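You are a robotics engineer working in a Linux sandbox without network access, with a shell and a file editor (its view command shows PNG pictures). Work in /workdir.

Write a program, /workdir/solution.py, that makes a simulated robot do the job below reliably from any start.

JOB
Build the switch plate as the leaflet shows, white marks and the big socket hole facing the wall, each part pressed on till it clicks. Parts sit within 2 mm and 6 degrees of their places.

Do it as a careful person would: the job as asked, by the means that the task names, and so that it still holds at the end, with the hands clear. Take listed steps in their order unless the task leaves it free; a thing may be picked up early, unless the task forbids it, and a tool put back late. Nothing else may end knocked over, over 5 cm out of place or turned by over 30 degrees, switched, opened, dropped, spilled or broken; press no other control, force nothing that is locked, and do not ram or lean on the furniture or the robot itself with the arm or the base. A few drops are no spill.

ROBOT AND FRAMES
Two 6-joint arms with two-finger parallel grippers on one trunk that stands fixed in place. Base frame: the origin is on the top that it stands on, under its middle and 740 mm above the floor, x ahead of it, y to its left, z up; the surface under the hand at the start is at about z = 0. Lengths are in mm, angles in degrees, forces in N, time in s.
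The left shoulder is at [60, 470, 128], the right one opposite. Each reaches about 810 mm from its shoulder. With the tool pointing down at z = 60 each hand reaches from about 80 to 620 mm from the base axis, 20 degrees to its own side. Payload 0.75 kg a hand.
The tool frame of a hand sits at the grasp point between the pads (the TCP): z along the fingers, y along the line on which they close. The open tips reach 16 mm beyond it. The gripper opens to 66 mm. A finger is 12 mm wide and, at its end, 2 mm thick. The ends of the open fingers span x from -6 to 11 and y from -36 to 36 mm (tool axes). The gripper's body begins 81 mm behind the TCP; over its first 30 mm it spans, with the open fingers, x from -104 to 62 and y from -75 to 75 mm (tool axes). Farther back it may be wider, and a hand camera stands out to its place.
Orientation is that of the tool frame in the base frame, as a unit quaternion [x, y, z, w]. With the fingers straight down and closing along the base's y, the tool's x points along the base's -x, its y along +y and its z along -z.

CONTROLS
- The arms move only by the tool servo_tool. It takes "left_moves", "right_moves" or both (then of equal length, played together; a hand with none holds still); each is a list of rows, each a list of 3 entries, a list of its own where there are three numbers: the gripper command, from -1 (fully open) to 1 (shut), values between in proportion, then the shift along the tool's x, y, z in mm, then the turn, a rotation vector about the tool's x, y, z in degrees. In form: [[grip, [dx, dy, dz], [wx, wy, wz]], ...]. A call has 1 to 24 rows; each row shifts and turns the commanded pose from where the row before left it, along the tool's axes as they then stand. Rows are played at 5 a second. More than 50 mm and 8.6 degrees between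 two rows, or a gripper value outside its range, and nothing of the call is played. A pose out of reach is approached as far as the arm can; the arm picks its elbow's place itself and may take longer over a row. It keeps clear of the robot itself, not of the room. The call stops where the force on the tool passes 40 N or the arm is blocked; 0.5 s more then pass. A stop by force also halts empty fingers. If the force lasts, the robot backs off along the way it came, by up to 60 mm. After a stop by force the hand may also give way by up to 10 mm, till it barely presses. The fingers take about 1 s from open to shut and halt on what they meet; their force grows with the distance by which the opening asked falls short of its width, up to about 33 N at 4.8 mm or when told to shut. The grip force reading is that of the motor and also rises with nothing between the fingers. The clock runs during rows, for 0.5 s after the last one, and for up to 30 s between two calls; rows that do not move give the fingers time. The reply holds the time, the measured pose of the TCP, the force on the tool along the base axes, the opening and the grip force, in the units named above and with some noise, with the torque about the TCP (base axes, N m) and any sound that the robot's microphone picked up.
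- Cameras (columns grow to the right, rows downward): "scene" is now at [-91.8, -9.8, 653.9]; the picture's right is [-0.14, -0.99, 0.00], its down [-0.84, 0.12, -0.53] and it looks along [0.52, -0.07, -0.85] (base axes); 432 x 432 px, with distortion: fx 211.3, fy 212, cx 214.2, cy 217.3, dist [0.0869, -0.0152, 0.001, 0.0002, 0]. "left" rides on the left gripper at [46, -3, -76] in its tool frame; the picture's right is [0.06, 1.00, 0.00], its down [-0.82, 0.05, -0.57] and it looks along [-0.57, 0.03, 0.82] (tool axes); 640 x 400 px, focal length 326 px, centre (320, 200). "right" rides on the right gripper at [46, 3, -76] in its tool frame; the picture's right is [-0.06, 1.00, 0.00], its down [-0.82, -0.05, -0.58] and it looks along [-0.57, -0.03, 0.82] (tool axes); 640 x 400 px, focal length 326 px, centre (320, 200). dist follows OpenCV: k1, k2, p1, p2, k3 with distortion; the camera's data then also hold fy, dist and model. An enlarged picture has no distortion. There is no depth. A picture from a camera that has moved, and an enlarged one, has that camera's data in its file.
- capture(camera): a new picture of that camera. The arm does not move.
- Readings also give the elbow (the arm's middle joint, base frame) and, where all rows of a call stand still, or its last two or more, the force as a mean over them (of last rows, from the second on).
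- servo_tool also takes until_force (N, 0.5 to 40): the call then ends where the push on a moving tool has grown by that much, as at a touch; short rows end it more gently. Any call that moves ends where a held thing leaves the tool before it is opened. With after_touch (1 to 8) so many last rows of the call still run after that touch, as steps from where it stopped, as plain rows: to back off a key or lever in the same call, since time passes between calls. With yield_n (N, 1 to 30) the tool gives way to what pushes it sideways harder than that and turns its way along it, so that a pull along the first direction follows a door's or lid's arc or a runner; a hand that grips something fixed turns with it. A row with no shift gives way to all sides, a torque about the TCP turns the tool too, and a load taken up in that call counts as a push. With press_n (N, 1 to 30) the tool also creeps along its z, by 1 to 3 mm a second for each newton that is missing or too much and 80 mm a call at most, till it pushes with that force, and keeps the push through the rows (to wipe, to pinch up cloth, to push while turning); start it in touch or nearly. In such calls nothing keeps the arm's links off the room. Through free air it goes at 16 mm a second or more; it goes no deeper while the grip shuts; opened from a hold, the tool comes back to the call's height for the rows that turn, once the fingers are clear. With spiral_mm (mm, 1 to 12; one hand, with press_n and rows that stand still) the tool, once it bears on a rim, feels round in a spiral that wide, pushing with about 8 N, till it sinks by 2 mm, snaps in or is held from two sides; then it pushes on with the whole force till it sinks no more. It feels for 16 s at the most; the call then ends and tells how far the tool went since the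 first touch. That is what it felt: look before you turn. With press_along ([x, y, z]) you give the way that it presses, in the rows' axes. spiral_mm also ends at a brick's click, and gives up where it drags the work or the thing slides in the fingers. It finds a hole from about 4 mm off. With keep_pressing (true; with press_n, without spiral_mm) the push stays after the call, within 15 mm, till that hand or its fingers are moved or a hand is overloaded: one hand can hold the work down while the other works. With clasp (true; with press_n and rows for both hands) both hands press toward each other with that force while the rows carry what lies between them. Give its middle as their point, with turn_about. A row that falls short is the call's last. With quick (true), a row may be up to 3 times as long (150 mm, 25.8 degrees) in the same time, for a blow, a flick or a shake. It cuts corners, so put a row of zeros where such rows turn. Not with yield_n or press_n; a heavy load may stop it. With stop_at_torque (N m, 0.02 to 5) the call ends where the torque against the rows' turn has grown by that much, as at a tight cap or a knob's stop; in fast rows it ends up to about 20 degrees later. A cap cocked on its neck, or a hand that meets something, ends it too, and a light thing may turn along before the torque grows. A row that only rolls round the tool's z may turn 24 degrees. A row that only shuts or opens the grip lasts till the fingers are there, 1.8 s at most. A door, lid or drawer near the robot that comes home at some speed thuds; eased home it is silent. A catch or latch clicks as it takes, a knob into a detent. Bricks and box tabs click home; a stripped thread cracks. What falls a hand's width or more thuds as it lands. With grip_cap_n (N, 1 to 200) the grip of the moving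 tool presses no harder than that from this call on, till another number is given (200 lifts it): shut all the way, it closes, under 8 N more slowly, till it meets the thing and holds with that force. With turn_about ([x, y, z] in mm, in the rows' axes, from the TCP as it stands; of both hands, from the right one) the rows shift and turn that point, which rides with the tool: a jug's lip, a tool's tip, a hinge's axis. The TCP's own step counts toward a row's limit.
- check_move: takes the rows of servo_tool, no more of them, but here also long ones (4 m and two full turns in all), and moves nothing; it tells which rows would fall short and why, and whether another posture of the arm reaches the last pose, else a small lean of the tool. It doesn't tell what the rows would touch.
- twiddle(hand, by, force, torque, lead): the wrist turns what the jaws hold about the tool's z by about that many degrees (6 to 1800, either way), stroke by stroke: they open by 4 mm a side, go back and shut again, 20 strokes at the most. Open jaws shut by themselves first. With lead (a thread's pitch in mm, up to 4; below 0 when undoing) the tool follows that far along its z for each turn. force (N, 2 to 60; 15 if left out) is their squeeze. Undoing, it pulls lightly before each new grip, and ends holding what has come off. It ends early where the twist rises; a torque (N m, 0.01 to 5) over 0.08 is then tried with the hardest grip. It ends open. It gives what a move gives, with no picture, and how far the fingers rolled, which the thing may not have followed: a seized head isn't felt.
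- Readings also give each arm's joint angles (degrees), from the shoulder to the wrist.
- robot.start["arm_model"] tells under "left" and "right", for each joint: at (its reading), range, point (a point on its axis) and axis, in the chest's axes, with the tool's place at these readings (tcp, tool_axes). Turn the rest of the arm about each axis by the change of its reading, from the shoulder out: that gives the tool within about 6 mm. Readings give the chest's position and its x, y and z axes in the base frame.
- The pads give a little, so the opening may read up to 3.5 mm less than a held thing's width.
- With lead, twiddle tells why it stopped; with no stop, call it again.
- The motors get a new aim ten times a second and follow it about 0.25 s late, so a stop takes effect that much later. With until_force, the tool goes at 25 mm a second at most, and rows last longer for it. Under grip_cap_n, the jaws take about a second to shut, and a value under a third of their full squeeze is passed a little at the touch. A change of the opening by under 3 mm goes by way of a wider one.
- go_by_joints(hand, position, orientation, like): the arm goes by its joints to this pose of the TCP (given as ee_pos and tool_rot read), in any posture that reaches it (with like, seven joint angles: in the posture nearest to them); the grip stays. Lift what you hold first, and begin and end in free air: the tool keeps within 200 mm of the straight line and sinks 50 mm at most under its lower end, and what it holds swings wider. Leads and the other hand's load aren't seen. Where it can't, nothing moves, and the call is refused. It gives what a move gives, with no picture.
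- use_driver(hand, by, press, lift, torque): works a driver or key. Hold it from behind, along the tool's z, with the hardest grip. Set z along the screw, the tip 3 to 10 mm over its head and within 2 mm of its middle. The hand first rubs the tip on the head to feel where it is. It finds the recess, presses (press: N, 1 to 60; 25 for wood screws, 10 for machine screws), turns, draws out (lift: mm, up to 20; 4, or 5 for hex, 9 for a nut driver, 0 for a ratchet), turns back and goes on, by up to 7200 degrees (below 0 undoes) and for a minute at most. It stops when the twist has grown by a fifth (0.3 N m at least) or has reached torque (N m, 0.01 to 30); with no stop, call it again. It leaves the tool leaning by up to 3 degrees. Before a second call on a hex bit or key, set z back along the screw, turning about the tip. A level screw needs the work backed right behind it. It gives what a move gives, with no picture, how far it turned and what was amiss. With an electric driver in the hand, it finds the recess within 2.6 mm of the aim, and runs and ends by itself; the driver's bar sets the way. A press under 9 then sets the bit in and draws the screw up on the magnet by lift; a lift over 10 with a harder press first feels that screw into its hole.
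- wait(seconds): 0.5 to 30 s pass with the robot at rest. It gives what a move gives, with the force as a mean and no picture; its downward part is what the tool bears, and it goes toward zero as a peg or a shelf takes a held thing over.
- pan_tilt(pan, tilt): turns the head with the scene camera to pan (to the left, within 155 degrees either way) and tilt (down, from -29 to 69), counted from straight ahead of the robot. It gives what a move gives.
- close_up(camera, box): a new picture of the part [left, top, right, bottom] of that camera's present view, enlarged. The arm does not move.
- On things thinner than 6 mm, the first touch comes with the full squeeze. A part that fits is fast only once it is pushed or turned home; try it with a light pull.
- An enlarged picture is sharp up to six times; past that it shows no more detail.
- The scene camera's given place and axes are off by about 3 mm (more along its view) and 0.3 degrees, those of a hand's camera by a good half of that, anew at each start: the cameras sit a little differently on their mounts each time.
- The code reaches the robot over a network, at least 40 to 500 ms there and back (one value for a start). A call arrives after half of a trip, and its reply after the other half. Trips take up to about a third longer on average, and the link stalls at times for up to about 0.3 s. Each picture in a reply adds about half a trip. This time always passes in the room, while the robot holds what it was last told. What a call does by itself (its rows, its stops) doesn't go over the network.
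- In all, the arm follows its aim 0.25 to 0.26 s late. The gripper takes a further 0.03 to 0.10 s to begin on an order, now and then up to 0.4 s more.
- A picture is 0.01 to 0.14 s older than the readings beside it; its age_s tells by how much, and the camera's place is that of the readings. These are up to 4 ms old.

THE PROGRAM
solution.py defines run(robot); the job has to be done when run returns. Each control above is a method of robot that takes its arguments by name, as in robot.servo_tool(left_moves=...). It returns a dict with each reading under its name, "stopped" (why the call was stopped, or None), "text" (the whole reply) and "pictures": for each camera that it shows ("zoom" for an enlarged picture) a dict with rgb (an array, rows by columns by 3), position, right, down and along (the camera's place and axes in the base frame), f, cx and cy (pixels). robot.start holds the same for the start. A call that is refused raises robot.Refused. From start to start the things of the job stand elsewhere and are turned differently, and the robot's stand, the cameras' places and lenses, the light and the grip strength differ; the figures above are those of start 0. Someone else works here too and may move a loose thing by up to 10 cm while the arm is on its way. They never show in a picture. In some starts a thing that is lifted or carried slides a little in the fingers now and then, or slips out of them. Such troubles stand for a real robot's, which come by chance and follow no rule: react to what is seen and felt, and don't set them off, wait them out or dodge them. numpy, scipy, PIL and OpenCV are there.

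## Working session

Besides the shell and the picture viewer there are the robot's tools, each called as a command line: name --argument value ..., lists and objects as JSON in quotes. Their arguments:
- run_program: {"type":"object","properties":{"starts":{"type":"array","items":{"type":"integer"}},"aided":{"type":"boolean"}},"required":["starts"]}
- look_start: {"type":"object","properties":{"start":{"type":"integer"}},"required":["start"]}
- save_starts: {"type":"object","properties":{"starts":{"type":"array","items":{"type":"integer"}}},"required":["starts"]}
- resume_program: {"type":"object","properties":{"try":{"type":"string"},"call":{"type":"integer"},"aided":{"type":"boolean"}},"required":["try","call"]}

Start 0 reads:
time: 0.0
left_ee_pos: [356.6, 219.2, 228.4]
left_tool_rot: [0.0, 1.0, 0.004, -0.004]
left_wrist_force: [-0.5, -0.8, -0.7]
left_moment: [0.03, -0.01, 0.0]
left_width: 66.0
left_finger_force: 0.1
left_joint angles: [40.2, 6.1, 0.0, 82.4, 0.0, 92.3, 40.2]
left_elbow: [129.0, 411.0, 420.0]
right_ee_pos: [347.6, -66.5, 226.9]
right_tool_rot: [-0.001, 1.0, -0.005, -0.004]
right_wrist_force: [0.6, -0.8, 0.1]
right_moment: [0.0, -0.03, -0.02]
right_width: 66.0
right_finger_force: 0.1
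right_joint angles: [54.5, 31.5, 0.0, 44.3, 0.1, 105.1, 54.3]
right_elbow: [181.0, -301.0, 352.9]
chest position: [0.0, -0.0, 128.1]
chest axes: [[1.0, 0.0004, 0.0], [-0.0004, 1.0, 0.0], [0.0, 0.0, 1.0]]
head pan, tilt: [-8.1, 58.0]
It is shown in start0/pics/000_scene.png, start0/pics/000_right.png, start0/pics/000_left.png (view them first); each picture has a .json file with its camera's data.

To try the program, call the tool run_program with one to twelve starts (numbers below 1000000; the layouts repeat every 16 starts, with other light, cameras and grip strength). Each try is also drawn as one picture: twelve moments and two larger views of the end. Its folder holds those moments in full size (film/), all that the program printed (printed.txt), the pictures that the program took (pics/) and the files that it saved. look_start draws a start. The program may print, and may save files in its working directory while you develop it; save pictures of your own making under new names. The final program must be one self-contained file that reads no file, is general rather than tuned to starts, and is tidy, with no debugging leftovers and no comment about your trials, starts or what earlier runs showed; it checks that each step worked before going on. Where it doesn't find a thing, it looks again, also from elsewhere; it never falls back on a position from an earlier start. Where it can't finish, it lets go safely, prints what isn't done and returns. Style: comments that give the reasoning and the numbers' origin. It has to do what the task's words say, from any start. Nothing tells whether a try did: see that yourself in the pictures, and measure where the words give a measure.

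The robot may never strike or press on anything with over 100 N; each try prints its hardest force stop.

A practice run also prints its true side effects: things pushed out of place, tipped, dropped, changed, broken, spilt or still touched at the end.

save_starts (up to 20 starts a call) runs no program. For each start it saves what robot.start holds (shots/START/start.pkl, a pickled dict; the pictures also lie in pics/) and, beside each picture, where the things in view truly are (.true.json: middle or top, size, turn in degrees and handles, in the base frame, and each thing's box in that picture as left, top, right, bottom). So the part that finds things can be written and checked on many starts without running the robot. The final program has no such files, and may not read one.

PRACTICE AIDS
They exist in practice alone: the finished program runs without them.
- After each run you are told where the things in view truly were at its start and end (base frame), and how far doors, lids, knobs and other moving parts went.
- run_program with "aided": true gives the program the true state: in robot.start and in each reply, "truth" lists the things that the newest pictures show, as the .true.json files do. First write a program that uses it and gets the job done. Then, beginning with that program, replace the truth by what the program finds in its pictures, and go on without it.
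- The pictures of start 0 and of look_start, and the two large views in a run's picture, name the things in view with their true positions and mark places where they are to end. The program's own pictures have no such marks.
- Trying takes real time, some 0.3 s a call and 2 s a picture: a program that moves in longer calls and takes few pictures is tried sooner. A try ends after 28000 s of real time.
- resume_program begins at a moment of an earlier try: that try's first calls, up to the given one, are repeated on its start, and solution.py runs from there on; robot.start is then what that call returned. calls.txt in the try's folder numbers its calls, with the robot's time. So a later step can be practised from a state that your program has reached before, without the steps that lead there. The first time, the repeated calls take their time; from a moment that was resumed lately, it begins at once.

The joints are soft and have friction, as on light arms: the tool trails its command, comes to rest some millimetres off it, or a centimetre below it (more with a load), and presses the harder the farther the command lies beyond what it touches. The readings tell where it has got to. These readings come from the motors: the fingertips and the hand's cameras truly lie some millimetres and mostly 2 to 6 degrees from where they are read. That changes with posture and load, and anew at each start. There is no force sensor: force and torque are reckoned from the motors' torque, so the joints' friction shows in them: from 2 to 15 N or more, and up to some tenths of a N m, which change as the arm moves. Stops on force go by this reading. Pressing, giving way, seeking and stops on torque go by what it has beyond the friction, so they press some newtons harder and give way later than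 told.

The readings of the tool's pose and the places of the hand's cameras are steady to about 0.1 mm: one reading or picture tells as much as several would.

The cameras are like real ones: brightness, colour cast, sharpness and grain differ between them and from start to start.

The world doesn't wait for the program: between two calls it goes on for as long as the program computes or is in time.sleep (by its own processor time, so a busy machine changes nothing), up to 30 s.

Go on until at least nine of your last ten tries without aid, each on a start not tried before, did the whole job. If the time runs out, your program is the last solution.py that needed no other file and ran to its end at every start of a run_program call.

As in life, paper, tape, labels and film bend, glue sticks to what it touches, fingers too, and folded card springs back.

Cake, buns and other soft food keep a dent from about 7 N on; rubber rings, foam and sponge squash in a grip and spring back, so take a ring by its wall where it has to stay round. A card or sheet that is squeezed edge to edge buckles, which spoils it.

```bash
cd /workdir && ls -laR . | head -50 && for f in start0/pics/*.json; do echo $f; cat $f; echo; done; nproc; free -g; python3 -c "import cv2, numpy, scipy; print(cv2.__version__, numpy.__version__, scipy.__version__)"
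```

```text
.:
total 16
drwxr-xr-x  4 agent agent 4096 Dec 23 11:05 .
drwxr-xr-x 22 root  root  4096 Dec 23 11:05 ..
drwxr-xr-x  2 agent agent 4096 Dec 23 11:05 pics
drwxr-xr-x  3 agent agent 4096 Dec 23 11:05 start0

./pics:
total 8
drwxr-xr-x 2 agent agent 4096 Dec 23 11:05 .
drwxr-xr-x 4 agent agent 4096 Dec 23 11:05 ..

./start0:
total 12
drwxr-xr-x 3 agent agent 4096 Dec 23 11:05 .
drwxr-xr-x 4 agent agent 4096 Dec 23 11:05 ..
drwxr-xr-x 2 agent agent 4096 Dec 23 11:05 pics

./start0/pics:
total 944
drwxr-xr-x 2 agent agent   4096 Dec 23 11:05 .
drwxr-xr-x 3 agent agent   4096 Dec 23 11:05 ..
-rw-r--r-- 1 agent agent    194 Jan  1  1970 000_left.json
-rw-r--r-- 1 agent agent 359534 Jan  1  1970 000_left.png
-rw-r--r-- 1 agent agent    197 Jan  1  1970 000_right.json
-rw-r--r-- 1 agent agent 341567 Jan  1  1970 000_right.png
-rw-r--r-- 1 agent agent    268 Jan  1  1970 000_scene.json
-rw-r--r-- 1 agent agent 240197 Jan  1  1970 000_scene.png
start0/pics/000_left.json
{"position": [310.5, 216.6, 305.0], "right": [-0.0603, 0.9981, 0.0099], "down": [0.8219, 0.0441, 0.5679], "along": [0.5664, 0.0424, -0.823], "f": 326.3, "cx": 320.0, "cy": 200.0, "age_s": 0.031}
start0/pics/000_right.json
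{"position": [301.2, -63.2, 303.8], "right": [0.0567, 0.9984, -0.0107], "down": [0.8219, -0.0406, 0.5681], "along": [0.5668, -0.0411, -0.8228], "f": 326.3, "cx": 320.0, "cy": 200.0, "age_s": 0.022}
start0/pics/000_scene.json
{"position": [-91.8, -9.8, 653.9], "right": [-0.1413, -0.99, 0.0], "down": [-0.8395, 0.1198, -0.5299], "along": [0.5246, -0.0749, -0.848], "f": 211.3, "cx": 214.2, "cy": 217.3, "fy": 212.0, "dist": [0.0869, -0.0152, 0.001, 0.0002, 0], "model": "radial", "age_s": 0.05}
2
               total        used        free      shared  buff/cache   available
Mem:               3           0           3           0           0           3
Swap:              0           0           0
4.12.0 2.3.5 1.16.1
```

View /workdir/start0/pics/000_scene.png

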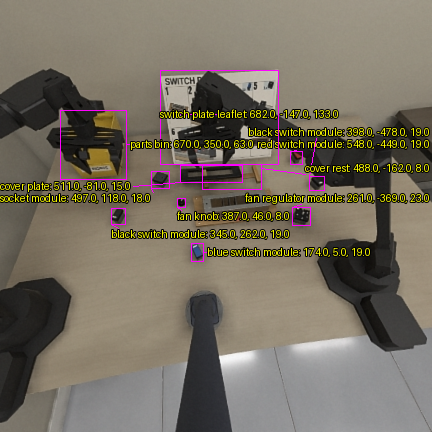

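View /workdir/start0/pics/000_right.png

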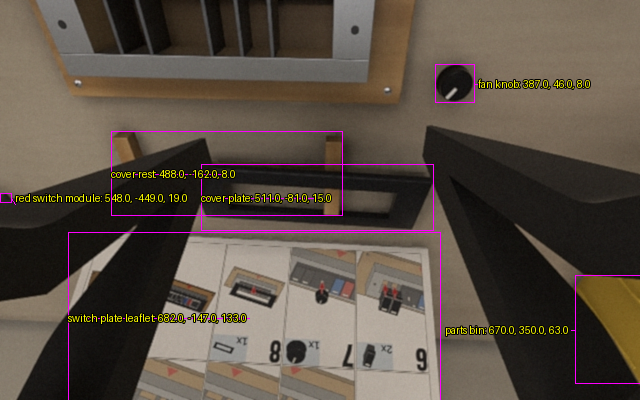

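View /workdir/start0/pics/000_left.png

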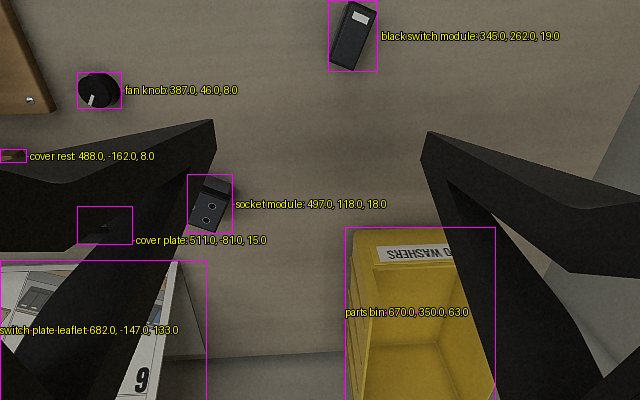

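save_starts --starts '[0,1,2,3,4,5,6,7,8,9,10,11,12,13,14,15]'

```text
shots/0: start.pkl, pics/000_scene.true.json, pics/000_right.true.json, pics/000_left.true.json
shots/1: start.pkl, pics/000_scene.true.json, pics/000_right.true.json, pics/000_left.true.json
shots/2: start.pkl, pics/000_scene.true.json, pics/000_right.true.json, pics/000_left.true.json
shots/3: start.pkl, pics/000_scene.true.json, pics/000_right.true.json, pics/000_left.true.json
shots/4: start.pkl, pics/000_scene.true.json, pics/000_right.true.json, pics/000_left.true.json
shots/5: start.pkl, pics/000_scene.true.json, pics/000_right.true.json, pics/000_left.true.json
shots/6: start.pkl, pics/000_scene.true.json, pics/000_right.true.json, pics/000_left.true.json
shots/7: start.pkl, pics/000_scene.true.json, pics/000_right.true.json, pics/000_left.true.json
shots/8: start.pkl, pics/000_scene.true.json, pics/000_right.true.json, pics/000_left.true.json
shots/9: start.pkl, pics/000_scene.true.json, pics/000_right.true.json, pics/000_left.true.json
shots/10: start.pkl, pics/000_scene.true.json, pics/000_right.true.json, pics/000_left.true.json
shots/11: start.pkl, pics/000_scene.true.json, pics/000_right.true.json, pics/000_left.true.json
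shots/12: start.pkl, pics/000_scene.true.json, pics/000_right.true.json, pics/000_left.true.json
shots/13: start.pkl, pics/000_scene.true.json, pics/000_right.true.json, pics/000_left.true.json
shots/14: start.pkl, pics/000_scene.true.json, pics/000_right.true.json, pics/000_left.true.json
shots/15: start.pkl, pics/000_scene.true.json, pics/000_right.true.json, pics/000_left.true.json
```

look_start --start 1

```text
time: 0.0
left_ee_pos: [320.4, 269.5, 229.1]
left_tool_rot: [0.0, 1.0, 0.003, -0.004]
left_wrist_force: [0.7, -0.4, 0.1]
left_moment: [-0.02, -0.01, 0.02]
left_width: 66.1
left_finger_force: 0.1
left_joint angles: [37.6, -5.4, 0.0, 96.1, 0.0, 89.9, 37.6]
left_elbow: [84.0, 451.0, 432.2]
right_ee_pos: [285.8, -49.7, 253.7]
right_tool_rot: [-0.001, 1.0, -0.007, -0.004]
right_wrist_force: [-1.2, -0.3, -1.2]
right_moment: [0.07, -0.03, 0.02]
right_width: 66.1
right_finger_force: 0.0
right_joint angles: [61.7, 28.0, 0.0, 44.9, 0.1, 108.0, 61.6]
right_elbow: [152.0, -299.9, 365.0]
chest position: [-0.0, 0.1, 127.9]
chest axes: [[1.0, 0.0004, 0.0], [-0.0004, 1.0, 0.0], [0.0, 0.0, 1.0]]
head pan, tilt: [-15.5, 56.3]
pictures: runs/002_start1/pics/000_scene.png, runs/002_start1/pics/000_right.png, runs/002_start1/pics/000_left.png
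```

```bash
cd /workdir && cat shots/0/pics/000_scene.true.json; echo; cat shots/0/pics/000_right.true.json; echo; python3 -c "
import pickle,pprint
d=pickle.load(open('shots/0/start.pkl','rb'))
for k,v in d.items():
    if k=='pictures':
        for c,p in v.items(): print(c,{a:(b if a!='rgb' else b.shape) for a,b in p.items()})
    else: print(k,':',v)
"; ls shots/0/pics
```

```text
{"time_s": 0.0, "things": [{"name": "socket module", "centre": [497.0, 118.0, 18.0], "size": [44.0, 44.0, 35.0], "yaw": 152.0, "tilt": 0, "foot_top_z": [0.0, 35.0], "box": [151, 171, 169, 188]}, {"name": "red switch module", "centre": [548.0, -449.0, 19.0], "size": [22.0, 44.0, 37.0], "yaw": -82.0, "tilt": 0, "foot_top_z": [0.0, 37.0], "box": [290, 151, 302, 164]}, {"name": "blue switch module", "centre": [174.0, 5.0, 19.0], "size": [22.0, 44.0, 37.0], "yaw": -71.0, "tilt": 0, "foot_top_z": [0.0, 37.0], "box": [191, 243, 203, 261]}, {"name": "fan regulator module", "centre": [261.0, -369.0, 23.0], "size": [44.0, 44.0, 46.0], "yaw": -115.0, "tilt": 0, "foot_top_z": [0.0, 46.0], "box": [292, 207, 310, 225]}, {"name": "black switch module", "centre": [345.0, 262.0, 19.0], "size": [22.0, 44.0, 37.0], "yaw": 69.0, "tilt": 0, "foot_top_z": [0.0, 37.0], "box": [111, 208, 125, 224]}, {"name": "black switch module", "centre": [398.0, -478.0, 19.0], "size": [22.0, 44.0, 37.0], "yaw": 107.0, "tilt": 0, "foot_top_z": [0.0, 37.0], "box": [309, 176, 324, 190]}, {"name": "fan knob", "centre": [387.0, 46.0, 8.0], "size": [28.0, 27.0, 16.0], "yaw": -125.0, "tilt": 0, "foot_top_z": [0.0, 16.0], "box": [177, 198, 185, 207]}, {"name": "cover plate", "centre": [511.0, -81.0, 15.0], "size": [245.0, 84.0, 9.0], "yaw": -92.0, "tilt": 14, "foot_top_z": [0.0, 29.0], "box": [180, 165, 242, 182]}, {"name": "cover rest",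 "centre": [488.0, -162.0, 8.0], "size": [226.0, 90.0, 16.0], "yaw": -90.0, "tilt": 0, "foot_top_z": [0.0, 16.0], "box": [202, 164, 261, 189]}, {"name": "switch plate leaflet", "centre": [682.0, -147.0, 133.0], "size": [420.0, 193.0, 265.0], "yaw": -91.0, "tilt": 0, "foot_top_z": [0.0, 265.0], "box": [160, 70, 278, 164]}, {"name": "parts bin", "centre": [670.0, 350.0, 63.0], "size": [150.0, 235.0, 125.0], "yaw": -90.0, "tilt": 0, "foot_top_z": [0.0, 125.0], "handles": [[555.0, 350.0, 65.0]], "box": [60, 110, 126, 179]}]}
{"time_s": 0.0, "things": [{"name": "socket module", "centre": [497.0, 118.0, 18.0], "size": [44.0, 44.0, 35.0], "yaw": 152.0, "tilt": 0, "foot_top_z": [0.0, 35.0]}, {"name": "red switch module", "centre": [548.0, -449.0, 19.0], "size": [22.0, 44.0, 37.0], "yaw": -82.0, "tilt": 0, "foot_top_z": [0.0, 37.0], "box": [0, 193, 11, 202]}, {"name": "blue switch module", "centre": [174.0, 5.0, 19.0], "size": [22.0, 44.0, 37.0], "yaw": -71.0, "tilt": 0, "foot_top_z": [0.0, 37.0]}, {"name": "fan regulator module", "centre": [261.0, -369.0, 23.0], "size": [44.0, 44.0, 46.0], "yaw": -115.0, "tilt": 0, "foot_top_z": [0.0, 46.0]}, {"name": "black switch module", "centre": [345.0, 262.0, 19.0], "size": [22.0, 44.0, 37.0], "yaw": 69.0, "tilt": 0, "foot_top_z": [0.0, 37.0]}, {"name": "black switch module", "centre": [398.0, -478.0, 19.0], "size": [22.0, 44.0, 37.0], "yaw": 107.0, "tilt": 0, "foot_top_z": [0.0, 37.0]}, {"name": "fan knob", "centre": [387.0, 46.0, 8.0], "size": [28.0, 27.0, 16.0], "yaw": -125.0, "tilt": 0, "foot_top_z": [0.0, 16.0], "box": [435, 64, 474, 102]}, {"name": "cover plate", "centre": [511.0, -81.0, 15.0], "size": [245.0, 84.0, 9.0], "yaw": -92.0, "tilt": 14, "foot_top_z": [0.0, 29.0], "box": [201, 164, 433, 230]}, {"name": "cover rest", "centre":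 [488.0, -162.0, 8.0], "size": [226.0, 90.0, 16.0], "yaw": -90.0, "tilt": 0, "foot_top_z": [0.0, 16.0], "box": [111, 131, 342, 215]}, {"name": "switch plate leaflet", "centre": [682.0, -147.0, 133.0], "size": [420.0, 193.0, 265.0], "yaw": -91.0, "tilt": 0, "foot_top_z": [0.0, 265.0], "box": [68, 232, 440, 400]}, {"name": "parts bin", "centre": [670.0, 350.0, 63.0], "size": [150.0, 235.0, 125.0], "yaw": -90.0, "tilt": 0, "foot_top_z": [0.0, 125.0], "handles": [[555.0, 350.0, 65.0]], "box": [575, 275, 640, 383]}]}
stopped : None
text : time: 0.0
left_ee_pos: [356.6, 219.2, 228.4]
left_tool_rot: [0.0, 1.0, 0.004, -0.004]
left_wrist_force: [-0.5, -0.8, -0.7]
left_moment: [0.03, -0.01, 0.0]
left_width: 66.0
left_finger_force: 0.1
left_joint angles: [40.2, 6.1, 0.0, 82.4, 0.0, 92.3, 40.2]
left_elbow: [129.0, 411.0, 420.0]
right_ee_pos: [347.6, -66.5, 226.9]
right_tool_rot: [-0.001, 1.0, -0.005, -0.004]
right_wrist_force: [0.6, -0.8, 0.1]
right_moment: [0.0, -0.03, -0.02]
right_width: 66.0
right_finger_force: 0.1
right_joint angles: [54.5, 31.5, 0.0, 44.3, 0.1, 105.1, 54.3]
right_elbow: [181.0, -301.0, 352.9]
chest position: [0.0, -0.0, 128.1]
chest axes: [[1.0, 0.0004, 0.0], [-0.0004, 1.0, 0.0], [0.0, 0.0, 1.0]]
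head pan, tilt: [-8.1, 58.0]
time : 0.0
left_ee_pos : [356.6, 219.2, 228.4]
left_tool_rot : [0.0, 1.0, 0.004, -0.004]
left_wrist_force : [-0.5, -0.8, -0.7]
left_moment : [0.03, -0.01, 0.0]
left_width : 66.0
left_finger_force : 0.1
left_joint angles : [40.2, 6.1, 0.0, 82.4, 0.0, 92.3, 40.2]
left_elbow : [129.0, 411.0, 420.0]
right_ee_pos : [347.6, -66.5, 226.9]
right_tool_rot : [-0.001, 1.0, -0.005, -0.004]
right_wrist_force : [0.6, -0.8, 0.1]
right_moment : [0.0, -0.03, -0.02]
right_width : 66.0
right_finger_force : 0.1
right_joint angles : [54.5, 31.5, 0.0, 44.3, 0.1, 105.1, 54.3]
right_elbow : [181.0, -301.0, 352.9]
chest position : [0.0, -0.0, 128.1]
chest axes : [[1.0, 0.0004, 0.0], [-0.0004, 1.0, 0.0], [0.0, 0.0, 1.0]]
head pan, tilt : [-8.1, 58.0]
scene {'position': array([-91.8,  -9.8, 653.9]), 'right': array([-0.1413, -0.99  ,  0.    ]), 'down': array([-0.8395,  0.1198, -0.5299]), 'along': array([ 0.5246, -0.0749, -0.848 ]), 'f': 211.3, 'cx': 214.2, 'cy': 217.3, 'fy': 212.0, 'dist': array([ 0.0869, -0.0152,  0.001 ,  0.0002,  0.    ]), 'model': 'radial', 'age_s': 0.05, 'rgb': (432, 432, 3)}
right {'position': array([301.2, -63.2, 303.8]), 'right': array([ 0.0567,  0.9984, -0.0107]), 'down': array([ 0.8219, -0.0406,  0.5681]), 'along': array([ 0.5668, -0.0411, -0.8228]), 'f': 326.3, 'cx': 320.0, 'cy': 200.0, 'age_s': 0.022, 'rgb': (400, 640, 3)}
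left {'position': array([310.5, 216.6, 305. ]), 'right': array([-0.0603,  0.9981,  0.0099]), 'down': array([0.8219, 0.0441, 0.5679]), 'along': array([ 0.5664,  0.0424, -0.823 ]), 'f': 326.3, 'cx': 320.0, 'cy': 200.0, 'age_s': 0.031, 'rgb': (400, 640, 3)}
arm_model : {'left': {'at': [40.24, 6.08, 0.0, 82.37, 0.0, 92.28, 40.16], 'range': [[-175.0, 175.0], [-104.0, 70.0], [0.0, 0.0], [2.0, 178.0], [-175.0, 175.0], [-105.0, 126.0], [-175.0, 175.0]], 'point': [[60.0, 470.0, -48.0], [60.0, 470.0, 0.0], [60.0, 470.0, 0.0], [129.5, 411.2, 292.0], [282.1, 282.1, 297.4], [358.4, 217.5, 300.1], [357.4, 218.4, 195.4]], 'axis': [[0.0, 0.0, -1.0], [0.6459, 0.7634, 0.0], [0.0, 0.0, 0.0], [0.6459, 0.7634, 0.0], [-0.7631, 0.6457, -0.027], [0.6459, 0.7634, 0.0], [0.0097, -0.0083, 0.9999]], 'slides': [False, False, False, False, False, False, False], 'tcp': [356.5, 219.2, 100.4], 'tool_axes': [[-1.0, 0.0005, 0.0089], [0.0005, 1.0, 0.0083], [-0.0089, 0.0083, -0.9999]]}, 'right': {'at': [54.47, 31.47, 0.0, 44.29, 0.07, 105.07, 54.34], 'range': [[-175.0, 175.0], [-104.0, 70.0], [0.0, 0.0], [2.0, 178.0], [-175.0, 175.0], [-105.0, 126.0], [-175.0, 175.0]], 'point': [[60.0, -470.0, -48.0], [60.0, -470.0, 0.0], [60.0, -470.0, 0.0], [180.5, -301.2, 224.8], [293.2, -143.5, 274.0], [349.5, -64.6, 298.6], [348.5, -65.7, 193.9]], 'axis': [[0.0, 0.0, 1.0], [-0.8138, 0.5811, 0.0], [0.0, 0.0, 0.0], [-0.8138, 0.5811, 0.0], [0.5632, 0.7888, 0.246], [-0.814, 0.5809, 0.0012], [-0.0094, -0.0111, -0.9999]], 'slides': [False, False, False, False, False, False, False], 'tcp': [347.7, -66.8, 98.9], 'tool_axes': [[-1.0, -0.0017, 0.0086], [-0.0018, 0.9999, -0.0111], [-0.0086, -0.0111, -0.9999]]}}
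000_left.json
000_left.png
000_left.true.json
000_right.json
000_right.png
000_right.true.json
000_scene.json
000_scene.png
000_scene.true.json
```

View /workdir/runs/002_start1/pics/000_scene.png

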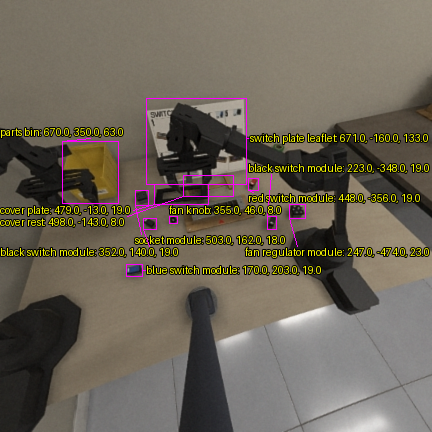

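View /workdir/runs/002_start1/pics/000_right.png

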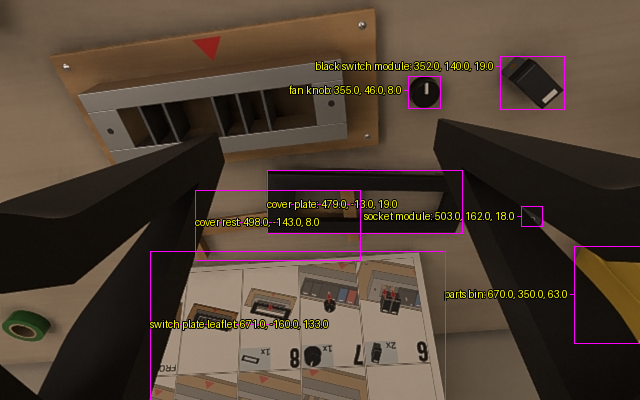

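```bash
cd /workdir && mkdir -p tools out && cat > tools/overview.py <<'E'
import pickle,json,numpy as np,cv2
ims=[];rs=[]
for s in range(16):
    d=pickle.load(open(f'shots/{s}/start.pkl','rb'))
    t=json.load(open(f'shots/{s}/pics/000_scene.true.json'))
    print('---',s,d['left_ee_pos'],d['right_ee_pos'],d['head pan, tilt'],d['pictures']['scene']['position'],d['pictures']['scene']['f'],d['pictures']['right']['f'],d['chest position'])
    for th in t['things']: print('  ',th['name'],th['centre'],th['size'],th['yaw'],th['tilt'],th['foot_top_z'])
    ims.append(d['pictures']['scene']['rgb']); rs.append(d['pictures']['right']['rgb'][::-1,::-1])
for k in range(4):
    g=np.vstack([np.hstack(ims[4*k:4*k+2]),np.hstack(ims[4*k+2:4*k+4])])
    cv2.imwrite(f'out/scene{k}.png',cv2.resize(g[...,::-1],None,fx=2,fy=2,interpolation=cv2.INTER_CUBIC))
for k in range(2):
    g=np.vstack([np.hstack(rs[8*k+2*i:8*k+2*i+2]) for i in range(4)])
    cv2.imwrite(f'out/right{k}.png',g[...,::-1])
E
python3 tools/overview.py
```

```text
--- 0 [356.6, 219.2, 228.4] [347.6, -66.5, 226.9] [-8.1, 58.0] [-91.8  -9.8 653.9] 211.3 326.3 [0.0, -0.0, 128.1]
   socket module [497.0, 118.0, 18.0] [44.0, 44.0, 35.0] 152.0 0 [0.0, 35.0]
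   red switch module [548.0, -449.0, 19.0] [22.0, 44.0, 37.0] -82.0 0 [0.0, 37.0]
   blue switch module [174.0, 5.0, 19.0] [22.0, 44.0, 37.0] -71.0 0 [0.0, 37.0]
   fan regulator module [261.0, -369.0, 23.0] [44.0, 44.0, 46.0] -115.0 0 [0.0, 46.0]
   black switch module [345.0, 262.0, 19.0] [22.0, 44.0, 37.0] 69.0 0 [0.0, 37.0]
   black switch module [398.0, -478.0, 19.0] [22.0, 44.0, 37.0] 107.0 0 [0.0, 37.0]
   fan knob [387.0, 46.0, 8.0] [28.0, 27.0, 16.0] -125.0 0 [0.0, 16.0]
   cover plate [511.0, -81.0, 15.0] [245.0, 84.0, 9.0] -92.0 14 [0.0, 29.0]
   cover rest [488.0, -162.0, 8.0] [226.0, 90.0, 16.0] -90.0 0 [0.0, 16.0]
   switch plate leaflet [682.0, -147.0, 133.0] [420.0, 193.0, 265.0] -91.0 0 [0.0, 265.0]
   parts bin [670.0, 350.0, 63.0] [150.0, 235.0, 125.0] -90.0 0 [0.0, 125.0]
--- 1 [320.4, 269.5, 229.1] [285.8, -49.7, 253.7] [-15.5, 56.3] [-91.9 -19.  656. ] 177.4 326.3 [-0.0, 0.1, 127.9]
   socket module [503.0, 162.0, 18.0] [44.0, 44.0, 35.0] -174.0 0 [0.0, 35.0]
   red switch module [448.0, -356.0, 19.0] [22.0, 44.0, 37.0] 42.0 0 [0.0, 37.0]
   blue switch module [170.0, 203.0, 19.0] [22.0, 44.0, 37.0] -3.0 0 [0.0, 37.0]
   fan regulator module [247.0, -474.0, 23.0] [44.0, 44.0, 46.0] 167.0 0 [0.0, 46.0]
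   black switch module [352.0, 140.0, 19.0] [22.0, 44.0, 37.0] -42.0 0 [0.0, 37.0]
   black switch module [223.0, -348.0, 19.0] [22.0, 44.0, 37.0] 52.0 0 [0.0, 37.0]
   fan knob [355.0, 46.0, 8.0] [28.0, 27.0, 16.0] 94.0 0 [0.0, 16.0]
   cover plate [479.0, -13.0, 19.0] [245.0, 84.0, 9.0] 77.0 6 [0.0, 37.0]
   cover rest [498.0, -143.0, 8.0] [226.0, 90.0, 16.0] -88.0 0 [0.0, 16.0]
   parts bin [670.0, 350.0, 63.0] [150.0, 235.0, 125.0] -90.0 0 [0.0, 125.0]
   switch plate leaflet [671.0, -160.0, 133.0] [420.0, 193.0, 265.0] -92.0 0 [0.0, 265.0]
--- 2 [317.7, 156.9, 264.6] [337.7, -106.6, 228.0] [-12.9, 47.4] [-82.6 -17.8 667.8] 168.3 326.3 [0.0, 0.1, 128.1]
   socket module [577.0, 148.0, 18.0] [44.0, 44.0, 35.0] 81.0 0 [0.0, 35.0]
   red switch module [495.0, -282.0, 19.0] [22.0, 44.0, 37.0] 138.0 0 [0.0, 37.0]
   blue switch module [206.0, 91.0, 19.0] [22.0, 44.0, 37.0] 9.0 0 [0.0, 37.0]
   fan regulator module [453.0, -420.0, 23.0] [44.0, 44.0, 46.0] 2.0 0 [0.0, 46.0]
   black switch module [197.0, -125.0, 19.0] [22.0, 44.0, 37.0] 9.0 0 [0.0, 37.0]
   black switch module [355.0, -429.0, 19.0] [22.0, 44.0, 37.0] -156.0 0 [0.0, 37.0]
   fan knob [327.0, 125.0, 8.0] [28.0, 27.0, 16.0] -70.0 0 [0.0, 16.0]
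   cover plate [480.0, -50.0, 20.0] [245.0, 84.0, 9.0] 97.0 4 [11.0, 29.0]
   cover rest [524.0, -73.0, 8.0] [226.0, 90.0, 16.0] -88.0 0 [0.0, 16.0]
   switch plate leaflet [721.0, -148.0, 133.0] [420.0, 193.0, 265.0] -87.0 0 [0.0, 265.0]
--- 3 [344.7, 81.7, 227.0] [307.7, -176.0, 275.3] [-18.5, 53.0] [-89.7 -23.5 660.2] 165.2 326.3 [-0.1, 0.0, 128.1]
   socket module [400.0, 104.0, 18.0] [44.0, 44.0, 35.0] -37.0 0 [0.0, 35.0]
   red switch module [78.0, -237.0, 19.0] [22.0, 44.0, 37.0] 108.0 0 [0.0, 37.0]
   blue switch module [139.0, 36.0, 19.0] [22.0, 44.0, 37.0] -47.0 0 [0.0, 37.0]
   fan regulator module [343.0, -409.0, 23.0] [44.0, 44.0, 46.0] -38.0 0 [0.0, 46.0]
   black switch module [99.0, -174.0, 19.0] [22.0, 44.0, 37.0] 90.0 0 [0.0, 37.0]
   black switch module [224.0, -506.0, 19.0] [22.0, 44.0, 37.0] -6.0 0 [0.0, 37.0]
   fan knob [169.0, 101.0, 8.0] [28.0, 27.0, 16.0] 149.0 0 [0.0, 16.0]
   cover plate [443.0, -96.0, 21.0] [245.0, 84.0, 9.0] -96.0 0 [16.0, 25.0]
   cover rest [443.0, -96.0, 8.0] [226.0, 90.0, 16.0] -96.0 0 [0.0, 16.0]
   switch plate leaflet [622.0, -143.0, 133.0] [420.0, 193.0, 265.0] -89.0 0 [0.0, 265.0]
   parts bin [620.0, 350.0, 63.0] [150.0, 235.0, 125.0] -90.0 0 [0.0, 125.0]
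--- 4 [309.7, 172.8, 277.6] [341.7, -91.8, 227.7] [-7.3, 50.9] [-84.5  -9.7 662.9] 175.1 326.3 [0.1, -0.1, 127.9]
   socket module [485.0, 82.0, 18.0] [44.0, 44.0, 35.0] -52.0 0 [0.0, 35.0]
   red switch module [573.0, -486.0, 19.0] [22.0, 44.0, 37.0] -63.0 0 [0.0, 37.0]
   blue switch module [184.0, -69.0, 19.0] [22.0, 44.0, 37.0] -126.0 0 [0.0, 37.0]
   fan regulator module [253.0, -172.0, 23.0] [44.0, 44.0, 46.0] -102.0 0 [0.0, 46.0]
   black switch module [484.0, 207.0, 19.0] [22.0, 44.0, 37.0] 116.0 0 [0.0, 37.0]
   black switch module [310.0, -386.0, 19.0] [22.0, 44.0, 37.0] 15.0 0 [0.0, 37.0]
   fan knob [285.0, 95.0, 8.0] [28.0, 27.0, 16.0] -35.0 0 [0.0, 16.0]
   cover plate [490.0, -99.0, 19.0] [245.0, 84.0, 9.0] -91.0 3 [12.0, 26.0]
   cover rest [534.0, -154.0, 8.0] [226.0, 90.0, 16.0] -90.0 0 [0.0, 16.0]
   switch plate leaflet [711.0, -169.0, 133.0] [420.0, 193.0, 265.0] -85.0 0 [0.0, 265.0]
--- 5 [271.3, 228.3, 314.4] [345.1, -79.7, 226.6] [-10.2, 61.0] [-95.5 -11.6 650.4] 181.5 326.3 [-0.2, -0.1, 127.9]
   socket module [640.0, 178.0, 18.0] [44.0, 44.0, 35.0] 167.0 0 [0.0, 35.0]
   red switch module [361.0, -275.0, 19.0] [22.0, 44.0, 37.0] 118.0 0 [0.0, 37.0]
   blue switch module [276.0, 107.0, 19.0] [22.0, 44.0, 37.0] -81.0 0 [0.0, 37.0]
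   fan regulator module [329.0, -364.0, 23.0] [44.0, 44.0, 46.0] -9.0 0 [0.0, 46.0]
   black switch module [553.0, 65.0, 19.0] [22.0, 44.0, 37.0] 119.0 0 [0.0, 37.0]
   black switch module [400.0, -427.0, 19.0] [22.0, 44.0, 37.0] 120.0 0 [0.0, 37.0]
   fan knob [334.0, 246.0, 8.0] [28.0, 27.0, 16.0] 166.0 0 [0.0, 16.0]
   cover plate [534.0, -112.0, 21.0] [245.0, 84.0, 9.0] -93.0 0 [16.0, 25.0]
   cover rest [534.0, -112.0, 8.0] [226.0, 90.0, 16.0] -93.0 0 [0.0, 16.0]
   switch plate leaflet [699.0, -146.0, 133.0] [420.0, 193.0, 265.0] -90.0 0 [0.0, 265.0]
--- 6 [336.5, 111.2, 227.4] [313.4, -165.3, 227.6] [-13.4, 50.4] [-85.4 -17.8 663.6] 176.9 326.3 [-0.0, 0.1, 128.0]
   socket module [440.0, 111.0, 18.0] [44.0, 44.0, 35.0] -50.0 0 [0.0, 35.0]
   red switch module [398.0, -367.0, 19.0] [22.0, 44.0, 37.0] 102.0 0 [0.0, 37.0]
   blue switch module [206.0, -198.0, 19.0] [22.0, 44.0, 37.0] -76.0 0 [0.0, 37.0]
   fan regulator module [233.0, -348.0, 23.0] [44.0, 44.0, 46.0] -38.0 0 [0.0, 46.0]
   black switch module [193.0, -88.0, 19.0] [22.0, 44.0, 37.0] -15.0 0 [0.0, 37.0]
   black switch module [401.0, -451.0, 19.0] [22.0, 44.0, 37.0] 124.0 0 [0.0, 37.0]
   fan knob [326.0, 200.0, 8.0] [28.0, 27.0, 16.0] 149.0 0 [0.0, 16.0]
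   cover plate [481.0, -100.0, 17.0] [245.0, 84.0, 9.0] 81.0 4 [5.0, 30.0]
   cover rest [483.0, -147.0, 8.0] [226.0, 90.0, 16.0] -93.0 0 [0.0, 16.0]
   switch plate leaflet [663.0, -95.0, 133.0] [420.0, 193.0, 265.0] -89.0 0 [0.0, 265.0]
--- 7 [309.3, 174.1, 281.0] [345.6, -78.1, 226.7] [1.9, 65.6] [-100.1    1.9  645.4] 169.2 326.3 [-0.0, -0.2, 128.0]
   socket module [118.0, 85.0, 18.0] [44.0, 44.0, 35.0] -3.0 0 [0.0, 35.0]
   red switch module [196.0, -157.0, 19.0] [22.0, 44.0, 37.0] 133.0 0 [0.0, 37.0]
   blue switch module [516.0, 78.0, 19.0] [22.0, 44.0, 37.0] 47.0 0 [0.0, 37.0]
   fan regulator module [504.0, -349.0, 23.0] [44.0, 44.0, 46.0] 69.0 0 [0.0, 46.0]
   black switch module [250.0, 230.0, 19.0] [22.0, 44.0, 37.0] 109.0 0 [0.0, 37.0]
   black switch module [294.0, -267.0, 19.0] [22.0, 44.0, 37.0] 96.0 0 [0.0, 37.0]
   fan knob [192.0, 9.0, 8.0] [28.0, 27.0, 16.0] -45.0 0 [0.0, 16.0]
   cover plate [504.0, -109.0, 21.0] [245.0, 84.0, 9.0] -99.0 0 [16.0, 25.0]
   cover rest [524.0, -99.0, 8.0] [226.0, 90.0, 16.0] -90.0 0 [0.0, 16.0]
   switch plate leaflet [713.0, -72.0, 133.0] [420.0, 193.0, 265.0] -95.0 0 [0.0, 265.0]
--- 8 [314.8, 162.9, 228.0] [341.9, -93.0, 227.4] [-18.4, 51.9] [-88.6 -23.7 661.6] 213.2 326.3 [-0.1, -0.1, 128.1]
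   socket module [474.0, 62.0, 18.0] [44.0, 44.0, 35.0] 53.0 0 [0.0, 35.0]
   red switch module [286.0, -542.0, 19.0] [22.0, 44.0, 37.0] 139.0 0 [0.0, 37.0]
   blue switch module [455.0, 203.0, 19.0] [22.0, 44.0, 37.0] 92.0 0 [0.0, 37.0]
   fan regulator module [553.0, -370.0, 23.0] [44.0, 44.0, 46.0] 68.0 0 [0.0, 46.0]
   black switch module [267.0, -67.0, 19.0] [22.0, 44.0, 37.0] -104.0 0 [0.0, 37.0]
   black switch module [413.0, -464.0, 19.0] [22.0, 44.0, 37.0] -65.0 0 [0.0, 37.0]
   fan knob [402.0, 64.0, 8.0] [28.0, 27.0, 16.0] -146.0 0 [0.0, 16.0]
   cover plate [310.0, -283.0, 12.0] [245.0, 84.0, 9.0] 126.0 10 [0.0, 24.0]
   cover rest [535.0, -150.0, 8.0] [226.0, 90.0, 16.0] -90.0 0 [0.0, 16.0]
   switch plate leaflet [732.0, -202.0, 133.0] [420.0, 193.0, 265.0] -90.0 0 [0.0, 265.0]
--- 9 [312.9, 166.5, 228.7] [346.1, -75.1, 226.1] [-6.3, 56.3] [-89.8  -7.8 656. ] 171.1 326.3 [0.1, 0.0, 127.9]
   socket module [53.0, -112.0, 18.0] [44.0, 44.0, 35.0] -93.0 0 [0.0, 35.0]
   red switch module [91.0, -267.0, 19.0] [22.0, 44.0, 37.0] 103.0 0 [0.0, 37.0]
   blue switch module [222.0, 107.0, 19.0] [22.0, 44.0, 37.0] 45.0 0 [0.0, 37.0]
   fan regulator module [120.0, -186.0, 23.0] [44.0, 44.0, 46.0] 35.0 0 [0.0, 46.0]
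   black switch module [113.0, 27.0, 19.0] [22.0, 44.0, 37.0] 119.0 0 [0.0, 37.0]
   black switch module [295.0, -301.0, 19.0] [22.0, 44.0, 37.0] 38.0 0 [0.0, 37.0]
   fan knob [391.0, 182.0, 8.0] [28.0, 27.0, 16.0] 26.0 0 [0.0, 16.0]
   cover plate [374.0, -21.0, 19.0] [245.0, 84.0, 9.0] -79.0 4 [5.0, 32.0]
   cover rest [376.0, -91.0, 8.0] [226.0, 90.0, 16.0] -91.0 0 [0.0, 16.0]
   switch plate leaflet [582.0, -84.0, 133.0] [420.0, 193.0, 265.0] -91.0 0 [0.0, 265.0]
   parts bin [570.0, 400.0, 63.0] [150.0, 235.0, 125.0] -90.0 0 [0.0, 125.0]
--- 10 [373.4, 470.2, 262.2] [396.0, -470.4, 204.9] [-13.6, 48.6] [-83.9 -18.4 665.9] 151.8 326.3 [-0.1, -0.1, 127.9]
   socket module [480.0, 308.0, 18.0] [44.0, 44.0, 35.0] -50.0 0 [0.0, 35.0]
   red switch module [432.0, -330.0, 19.0] [22.0, 44.0, 37.0] -170.0 0 [0.0, 37.0]
   blue switch module [307.0, 183.0, 19.0] [22.0, 44.0, 37.0] 154.0 0 [0.0, 37.0]
   fan regulator module [368.0, -416.0, 23.0] [44.0, 44.0, 46.0] 96.0 0 [0.0, 46.0]
   black switch module [425.0, 151.0, 19.0] [22.0, 44.0, 37.0] 166.0 0 [0.0, 37.0]
   black switch module [210.0, -482.0, 19.0] [22.0, 44.0, 37.0] -18.0 0 [0.0, 37.0]
   fan knob [215.0, 207.0, 8.0] [28.0, 27.0, 16.0] -79.0 0 [0.0, 16.0]
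   cover plate [476.0, -29.0, 21.0] [245.0, 84.0, 9.0] -82.0 0 [16.0, 25.0]
   insulating tape [670.0, -550.0, 10.0] [62.0, 62.0, 19.0] -90.0 0 [0.0, 19.0]
   parts bin [670.0, 400.0, 63.0] [150.0, 235.0, 125.0] -90.0 0 [0.0, 125.0]
--- 11 [324.0, 143.5, 228.0] [326.1, -139.2, 227.9] [-16.0, 55.1] [-90.9 -19.8 657.5] 162.2 326.3 [0.0, -0.0, 127.8]
   socket module [417.0, 120.0, 18.0] [44.0, 44.0, 35.0] 7.0 0 [0.0, 35.0]
   red switch module [264.0, -69.0, 19.0] [22.0, 44.0, 37.0] 95.0 0 [0.0, 37.0]
   blue switch module [179.0, 51.0, 19.0] [22.0, 44.0, 37.0] -66.0 0 [0.0, 37.0]
   fan regulator module [341.0, -500.0, 23.0] [44.0, 44.0, 46.0] -172.0 0 [0.0, 46.0]
   black switch module [227.0, -129.0, 19.0] [22.0, 44.0, 37.0] -159.0 0 [0.0, 37.0]
   black switch module [221.0, -317.0, 19.0] [22.0, 44.0, 37.0] 158.0 0 [0.0, 37.0]
   fan knob [296.0, 45.0, 8.0] [28.0, 27.0, 16.0] -98.0 0 [0.0, 16.0]
   cover plate [407.0, -330.0, 12.0] [245.0, 84.0, 9.0] -14.0 10 [0.0, 24.0]
   cover rest [522.0, -147.0, 8.0] [226.0, 90.0, 16.0] -90.0 0 [0.0, 16.0]
   switch plate leaflet [702.0, -93.0, 133.0] [420.0, 193.0, 265.0] -88.0 0 [0.0, 265.0]
--- 12 [290.2, 399.5, 261.7] [396.2, -469.8, 204.3] [9.9, 54.6] [-88.6  12.5 658.1] 163.8 326.3 [0.0, -0.1, 128.1]
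   socket module [307.0, 136.0, 18.0] [44.0, 44.0, 35.0] -19.0 0 [0.0, 35.0]
   red switch module [156.0, -201.0, 19.0] [22.0, 44.0, 37.0] 45.0 0 [0.0, 37.0]
   blue switch module [408.0, 125.0, 19.0] [22.0, 44.0, 37.0] -72.0 0 [0.0, 37.0]
   fan regulator module [111.0, -120.0, 23.0] [44.0, 44.0, 46.0] -76.0 0 [0.0, 46.0]
   black switch module [49.0, 249.0, 19.0] [22.0, 44.0, 37.0] -163.0 0 [0.0, 37.0]
   black switch module [462.0, -268.0, 19.0] [22.0, 44.0, 37.0] -15.0 0 [0.0, 37.0]
   fan knob [114.0, 307.0, 8.0] [28.0, 27.0, 16.0] 97.0 0 [0.0, 16.0]
   cover plate [350.0, -98.0, 15.0] [245.0, 84.0, 9.0] 88.0 6 [0.0, 30.0]
   insulating tape [570.0, -500.0, 10.0] [62.0, 62.0, 19.0] -90.0 0 [0.0, 19.0]
   parts bin [570.0, 450.0, 63.0] [150.0, 235.0, 125.0] -90.0 0 [0.0, 125.0]
--- 13 [304.1, 181.5, 272.6] [347.5, -69.7, 227.2] [-11.7, 59.2] [-94.  -13.7 652.4] 206.2 326.3 [0.0, -0.1, 128.0]
   socket module [272.0, -102.0, 18.0] [44.0, 44.0, 35.0] -35.0 0 [0.0, 35.0]
   red switch module [279.0, -224.0, 19.0] [22.0, 44.0, 37.0] 48.0 0 [0.0, 37.0]
   blue switch module [242.0, 94.0, 19.0] [22.0, 44.0, 37.0] -113.0 0 [0.0, 37.0]
   fan regulator module [471.0, -391.0, 23.0] [44.0, 44.0, 46.0] 54.0 0 [0.0, 46.0]
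   black switch module [343.0, 139.0, 19.0] [22.0, 44.0, 37.0] 146.0 0 [0.0, 37.0]
   black switch module [345.0, -315.0, 19.0] [22.0, 44.0, 37.0] 107.0 0 [0.0, 37.0]
   fan knob [482.0, 203.0, 8.0] [28.0, 27.0, 16.0] -153.0 0 [0.0, 16.0]
   cover plate [512.0, 33.0, 15.0] [245.0, 84.0, 9.0] 81.0 5 [0.0, 31.0]
   cover rest [532.0, -139.0, 8.0] [226.0, 90.0, 16.0] -84.0 0 [0.0, 16.0]
   switch plate leaflet [731.0, -94.0, 133.0] [420.0, 193.0, 265.0] -91.0 0 [0.0, 265.0]
--- 14 [315.0, 161.8, 228.6] [337.3, -109.3, 250.6] [-12.5, 52.8] [-87.4 -16.1 660.4] 166.0 326.3 [-0.2, -0.1, 128.1]
   socket module [352.0, 113.0, 18.0] [44.0, 44.0, 35.0] -155.0 0 [0.0, 35.0]
   red switch module [449.0, -450.0, 19.0] [22.0, 44.0, 37.0] -154.0 0 [0.0, 37.0]
   blue switch module [466.0, 145.0, 19.0] [22.0, 44.0, 37.0] -158.0 0 [0.0, 37.0]
   fan regulator module [470.0, -382.0, 23.0] [44.0, 44.0, 46.0] -170.0 0 [0.0, 46.0]
   black switch module [579.0, 63.0, 19.0] [22.0, 44.0, 37.0] 44.0 0 [0.0, 37.0]
   black switch module [433.0, -314.0, 19.0] [22.0, 44.0, 37.0] -101.0 0 [0.0, 37.0]
   fan knob [286.0, 39.0, 8.0] [28.0, 27.0, 16.0] 11.0 0 [0.0, 16.0]
   cover plate [206.0, -51.0, 5.0] [245.0, 84.0, 9.0] -63.0 0 [0.0, 9.0]
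   cover rest [535.0, -100.0, 8.0] [226.0, 90.0, 16.0] -90.0 0 [0.0, 16.0]
   switch plate leaflet [713.0, -211.0, 133.0] [420.0, 193.0, 265.0] -95.0 0 [0.0, 265.0]
--- 15 [316.0, 160.5, 264.4] [279.6, -79.2, 269.3] [-15.8, 64.7] [-101.3  -16.6  646.3] 174.5 326.3 [0.1, 0.0, 128.0]
   socket module [370.0, 146.0, 18.0] [44.0, 44.0, 35.0] 83.0 0 [0.0, 35.0]
   red switch module [245.0, -77.0, 19.0] [22.0, 44.0, 37.0] 47.0 0 [0.0, 37.0]
   blue switch module [160.0, -116.0, 19.0] [22.0, 44.0, 37.0] -89.0 0 [0.0, 37.0]
   fan regulator module [429.0, -401.0, 23.0] [44.0, 44.0, 46.0] 50.0 0 [0.0, 46.0]
   black switch module [489.0, 135.0, 19.0] [22.0, 44.0, 37.0] 24.0 0 [0.0, 37.0]
   black switch module [201.0, -212.0, 19.0] [22.0, 44.0, 37.0] 44.0 0 [0.0, 37.0]
   fan knob [250.0, 160.0, 8.0] [28.0, 27.0, 16.0] -131.0 0 [0.0, 16.0]
   cover plate [466.0, -167.0, 17.0] [245.0, 84.0, 9.0] 90.0 3 [5.0, 29.0]
   cover rest [468.0, -132.0, 8.0] [226.0, 90.0, 16.0] -91.0 0 [0.0, 16.0]
   switch plate leaflet [658.0, -125.0, 133.0] [420.0, 193.0, 265.0] -94.0 0 [0.0, 265.0]
```

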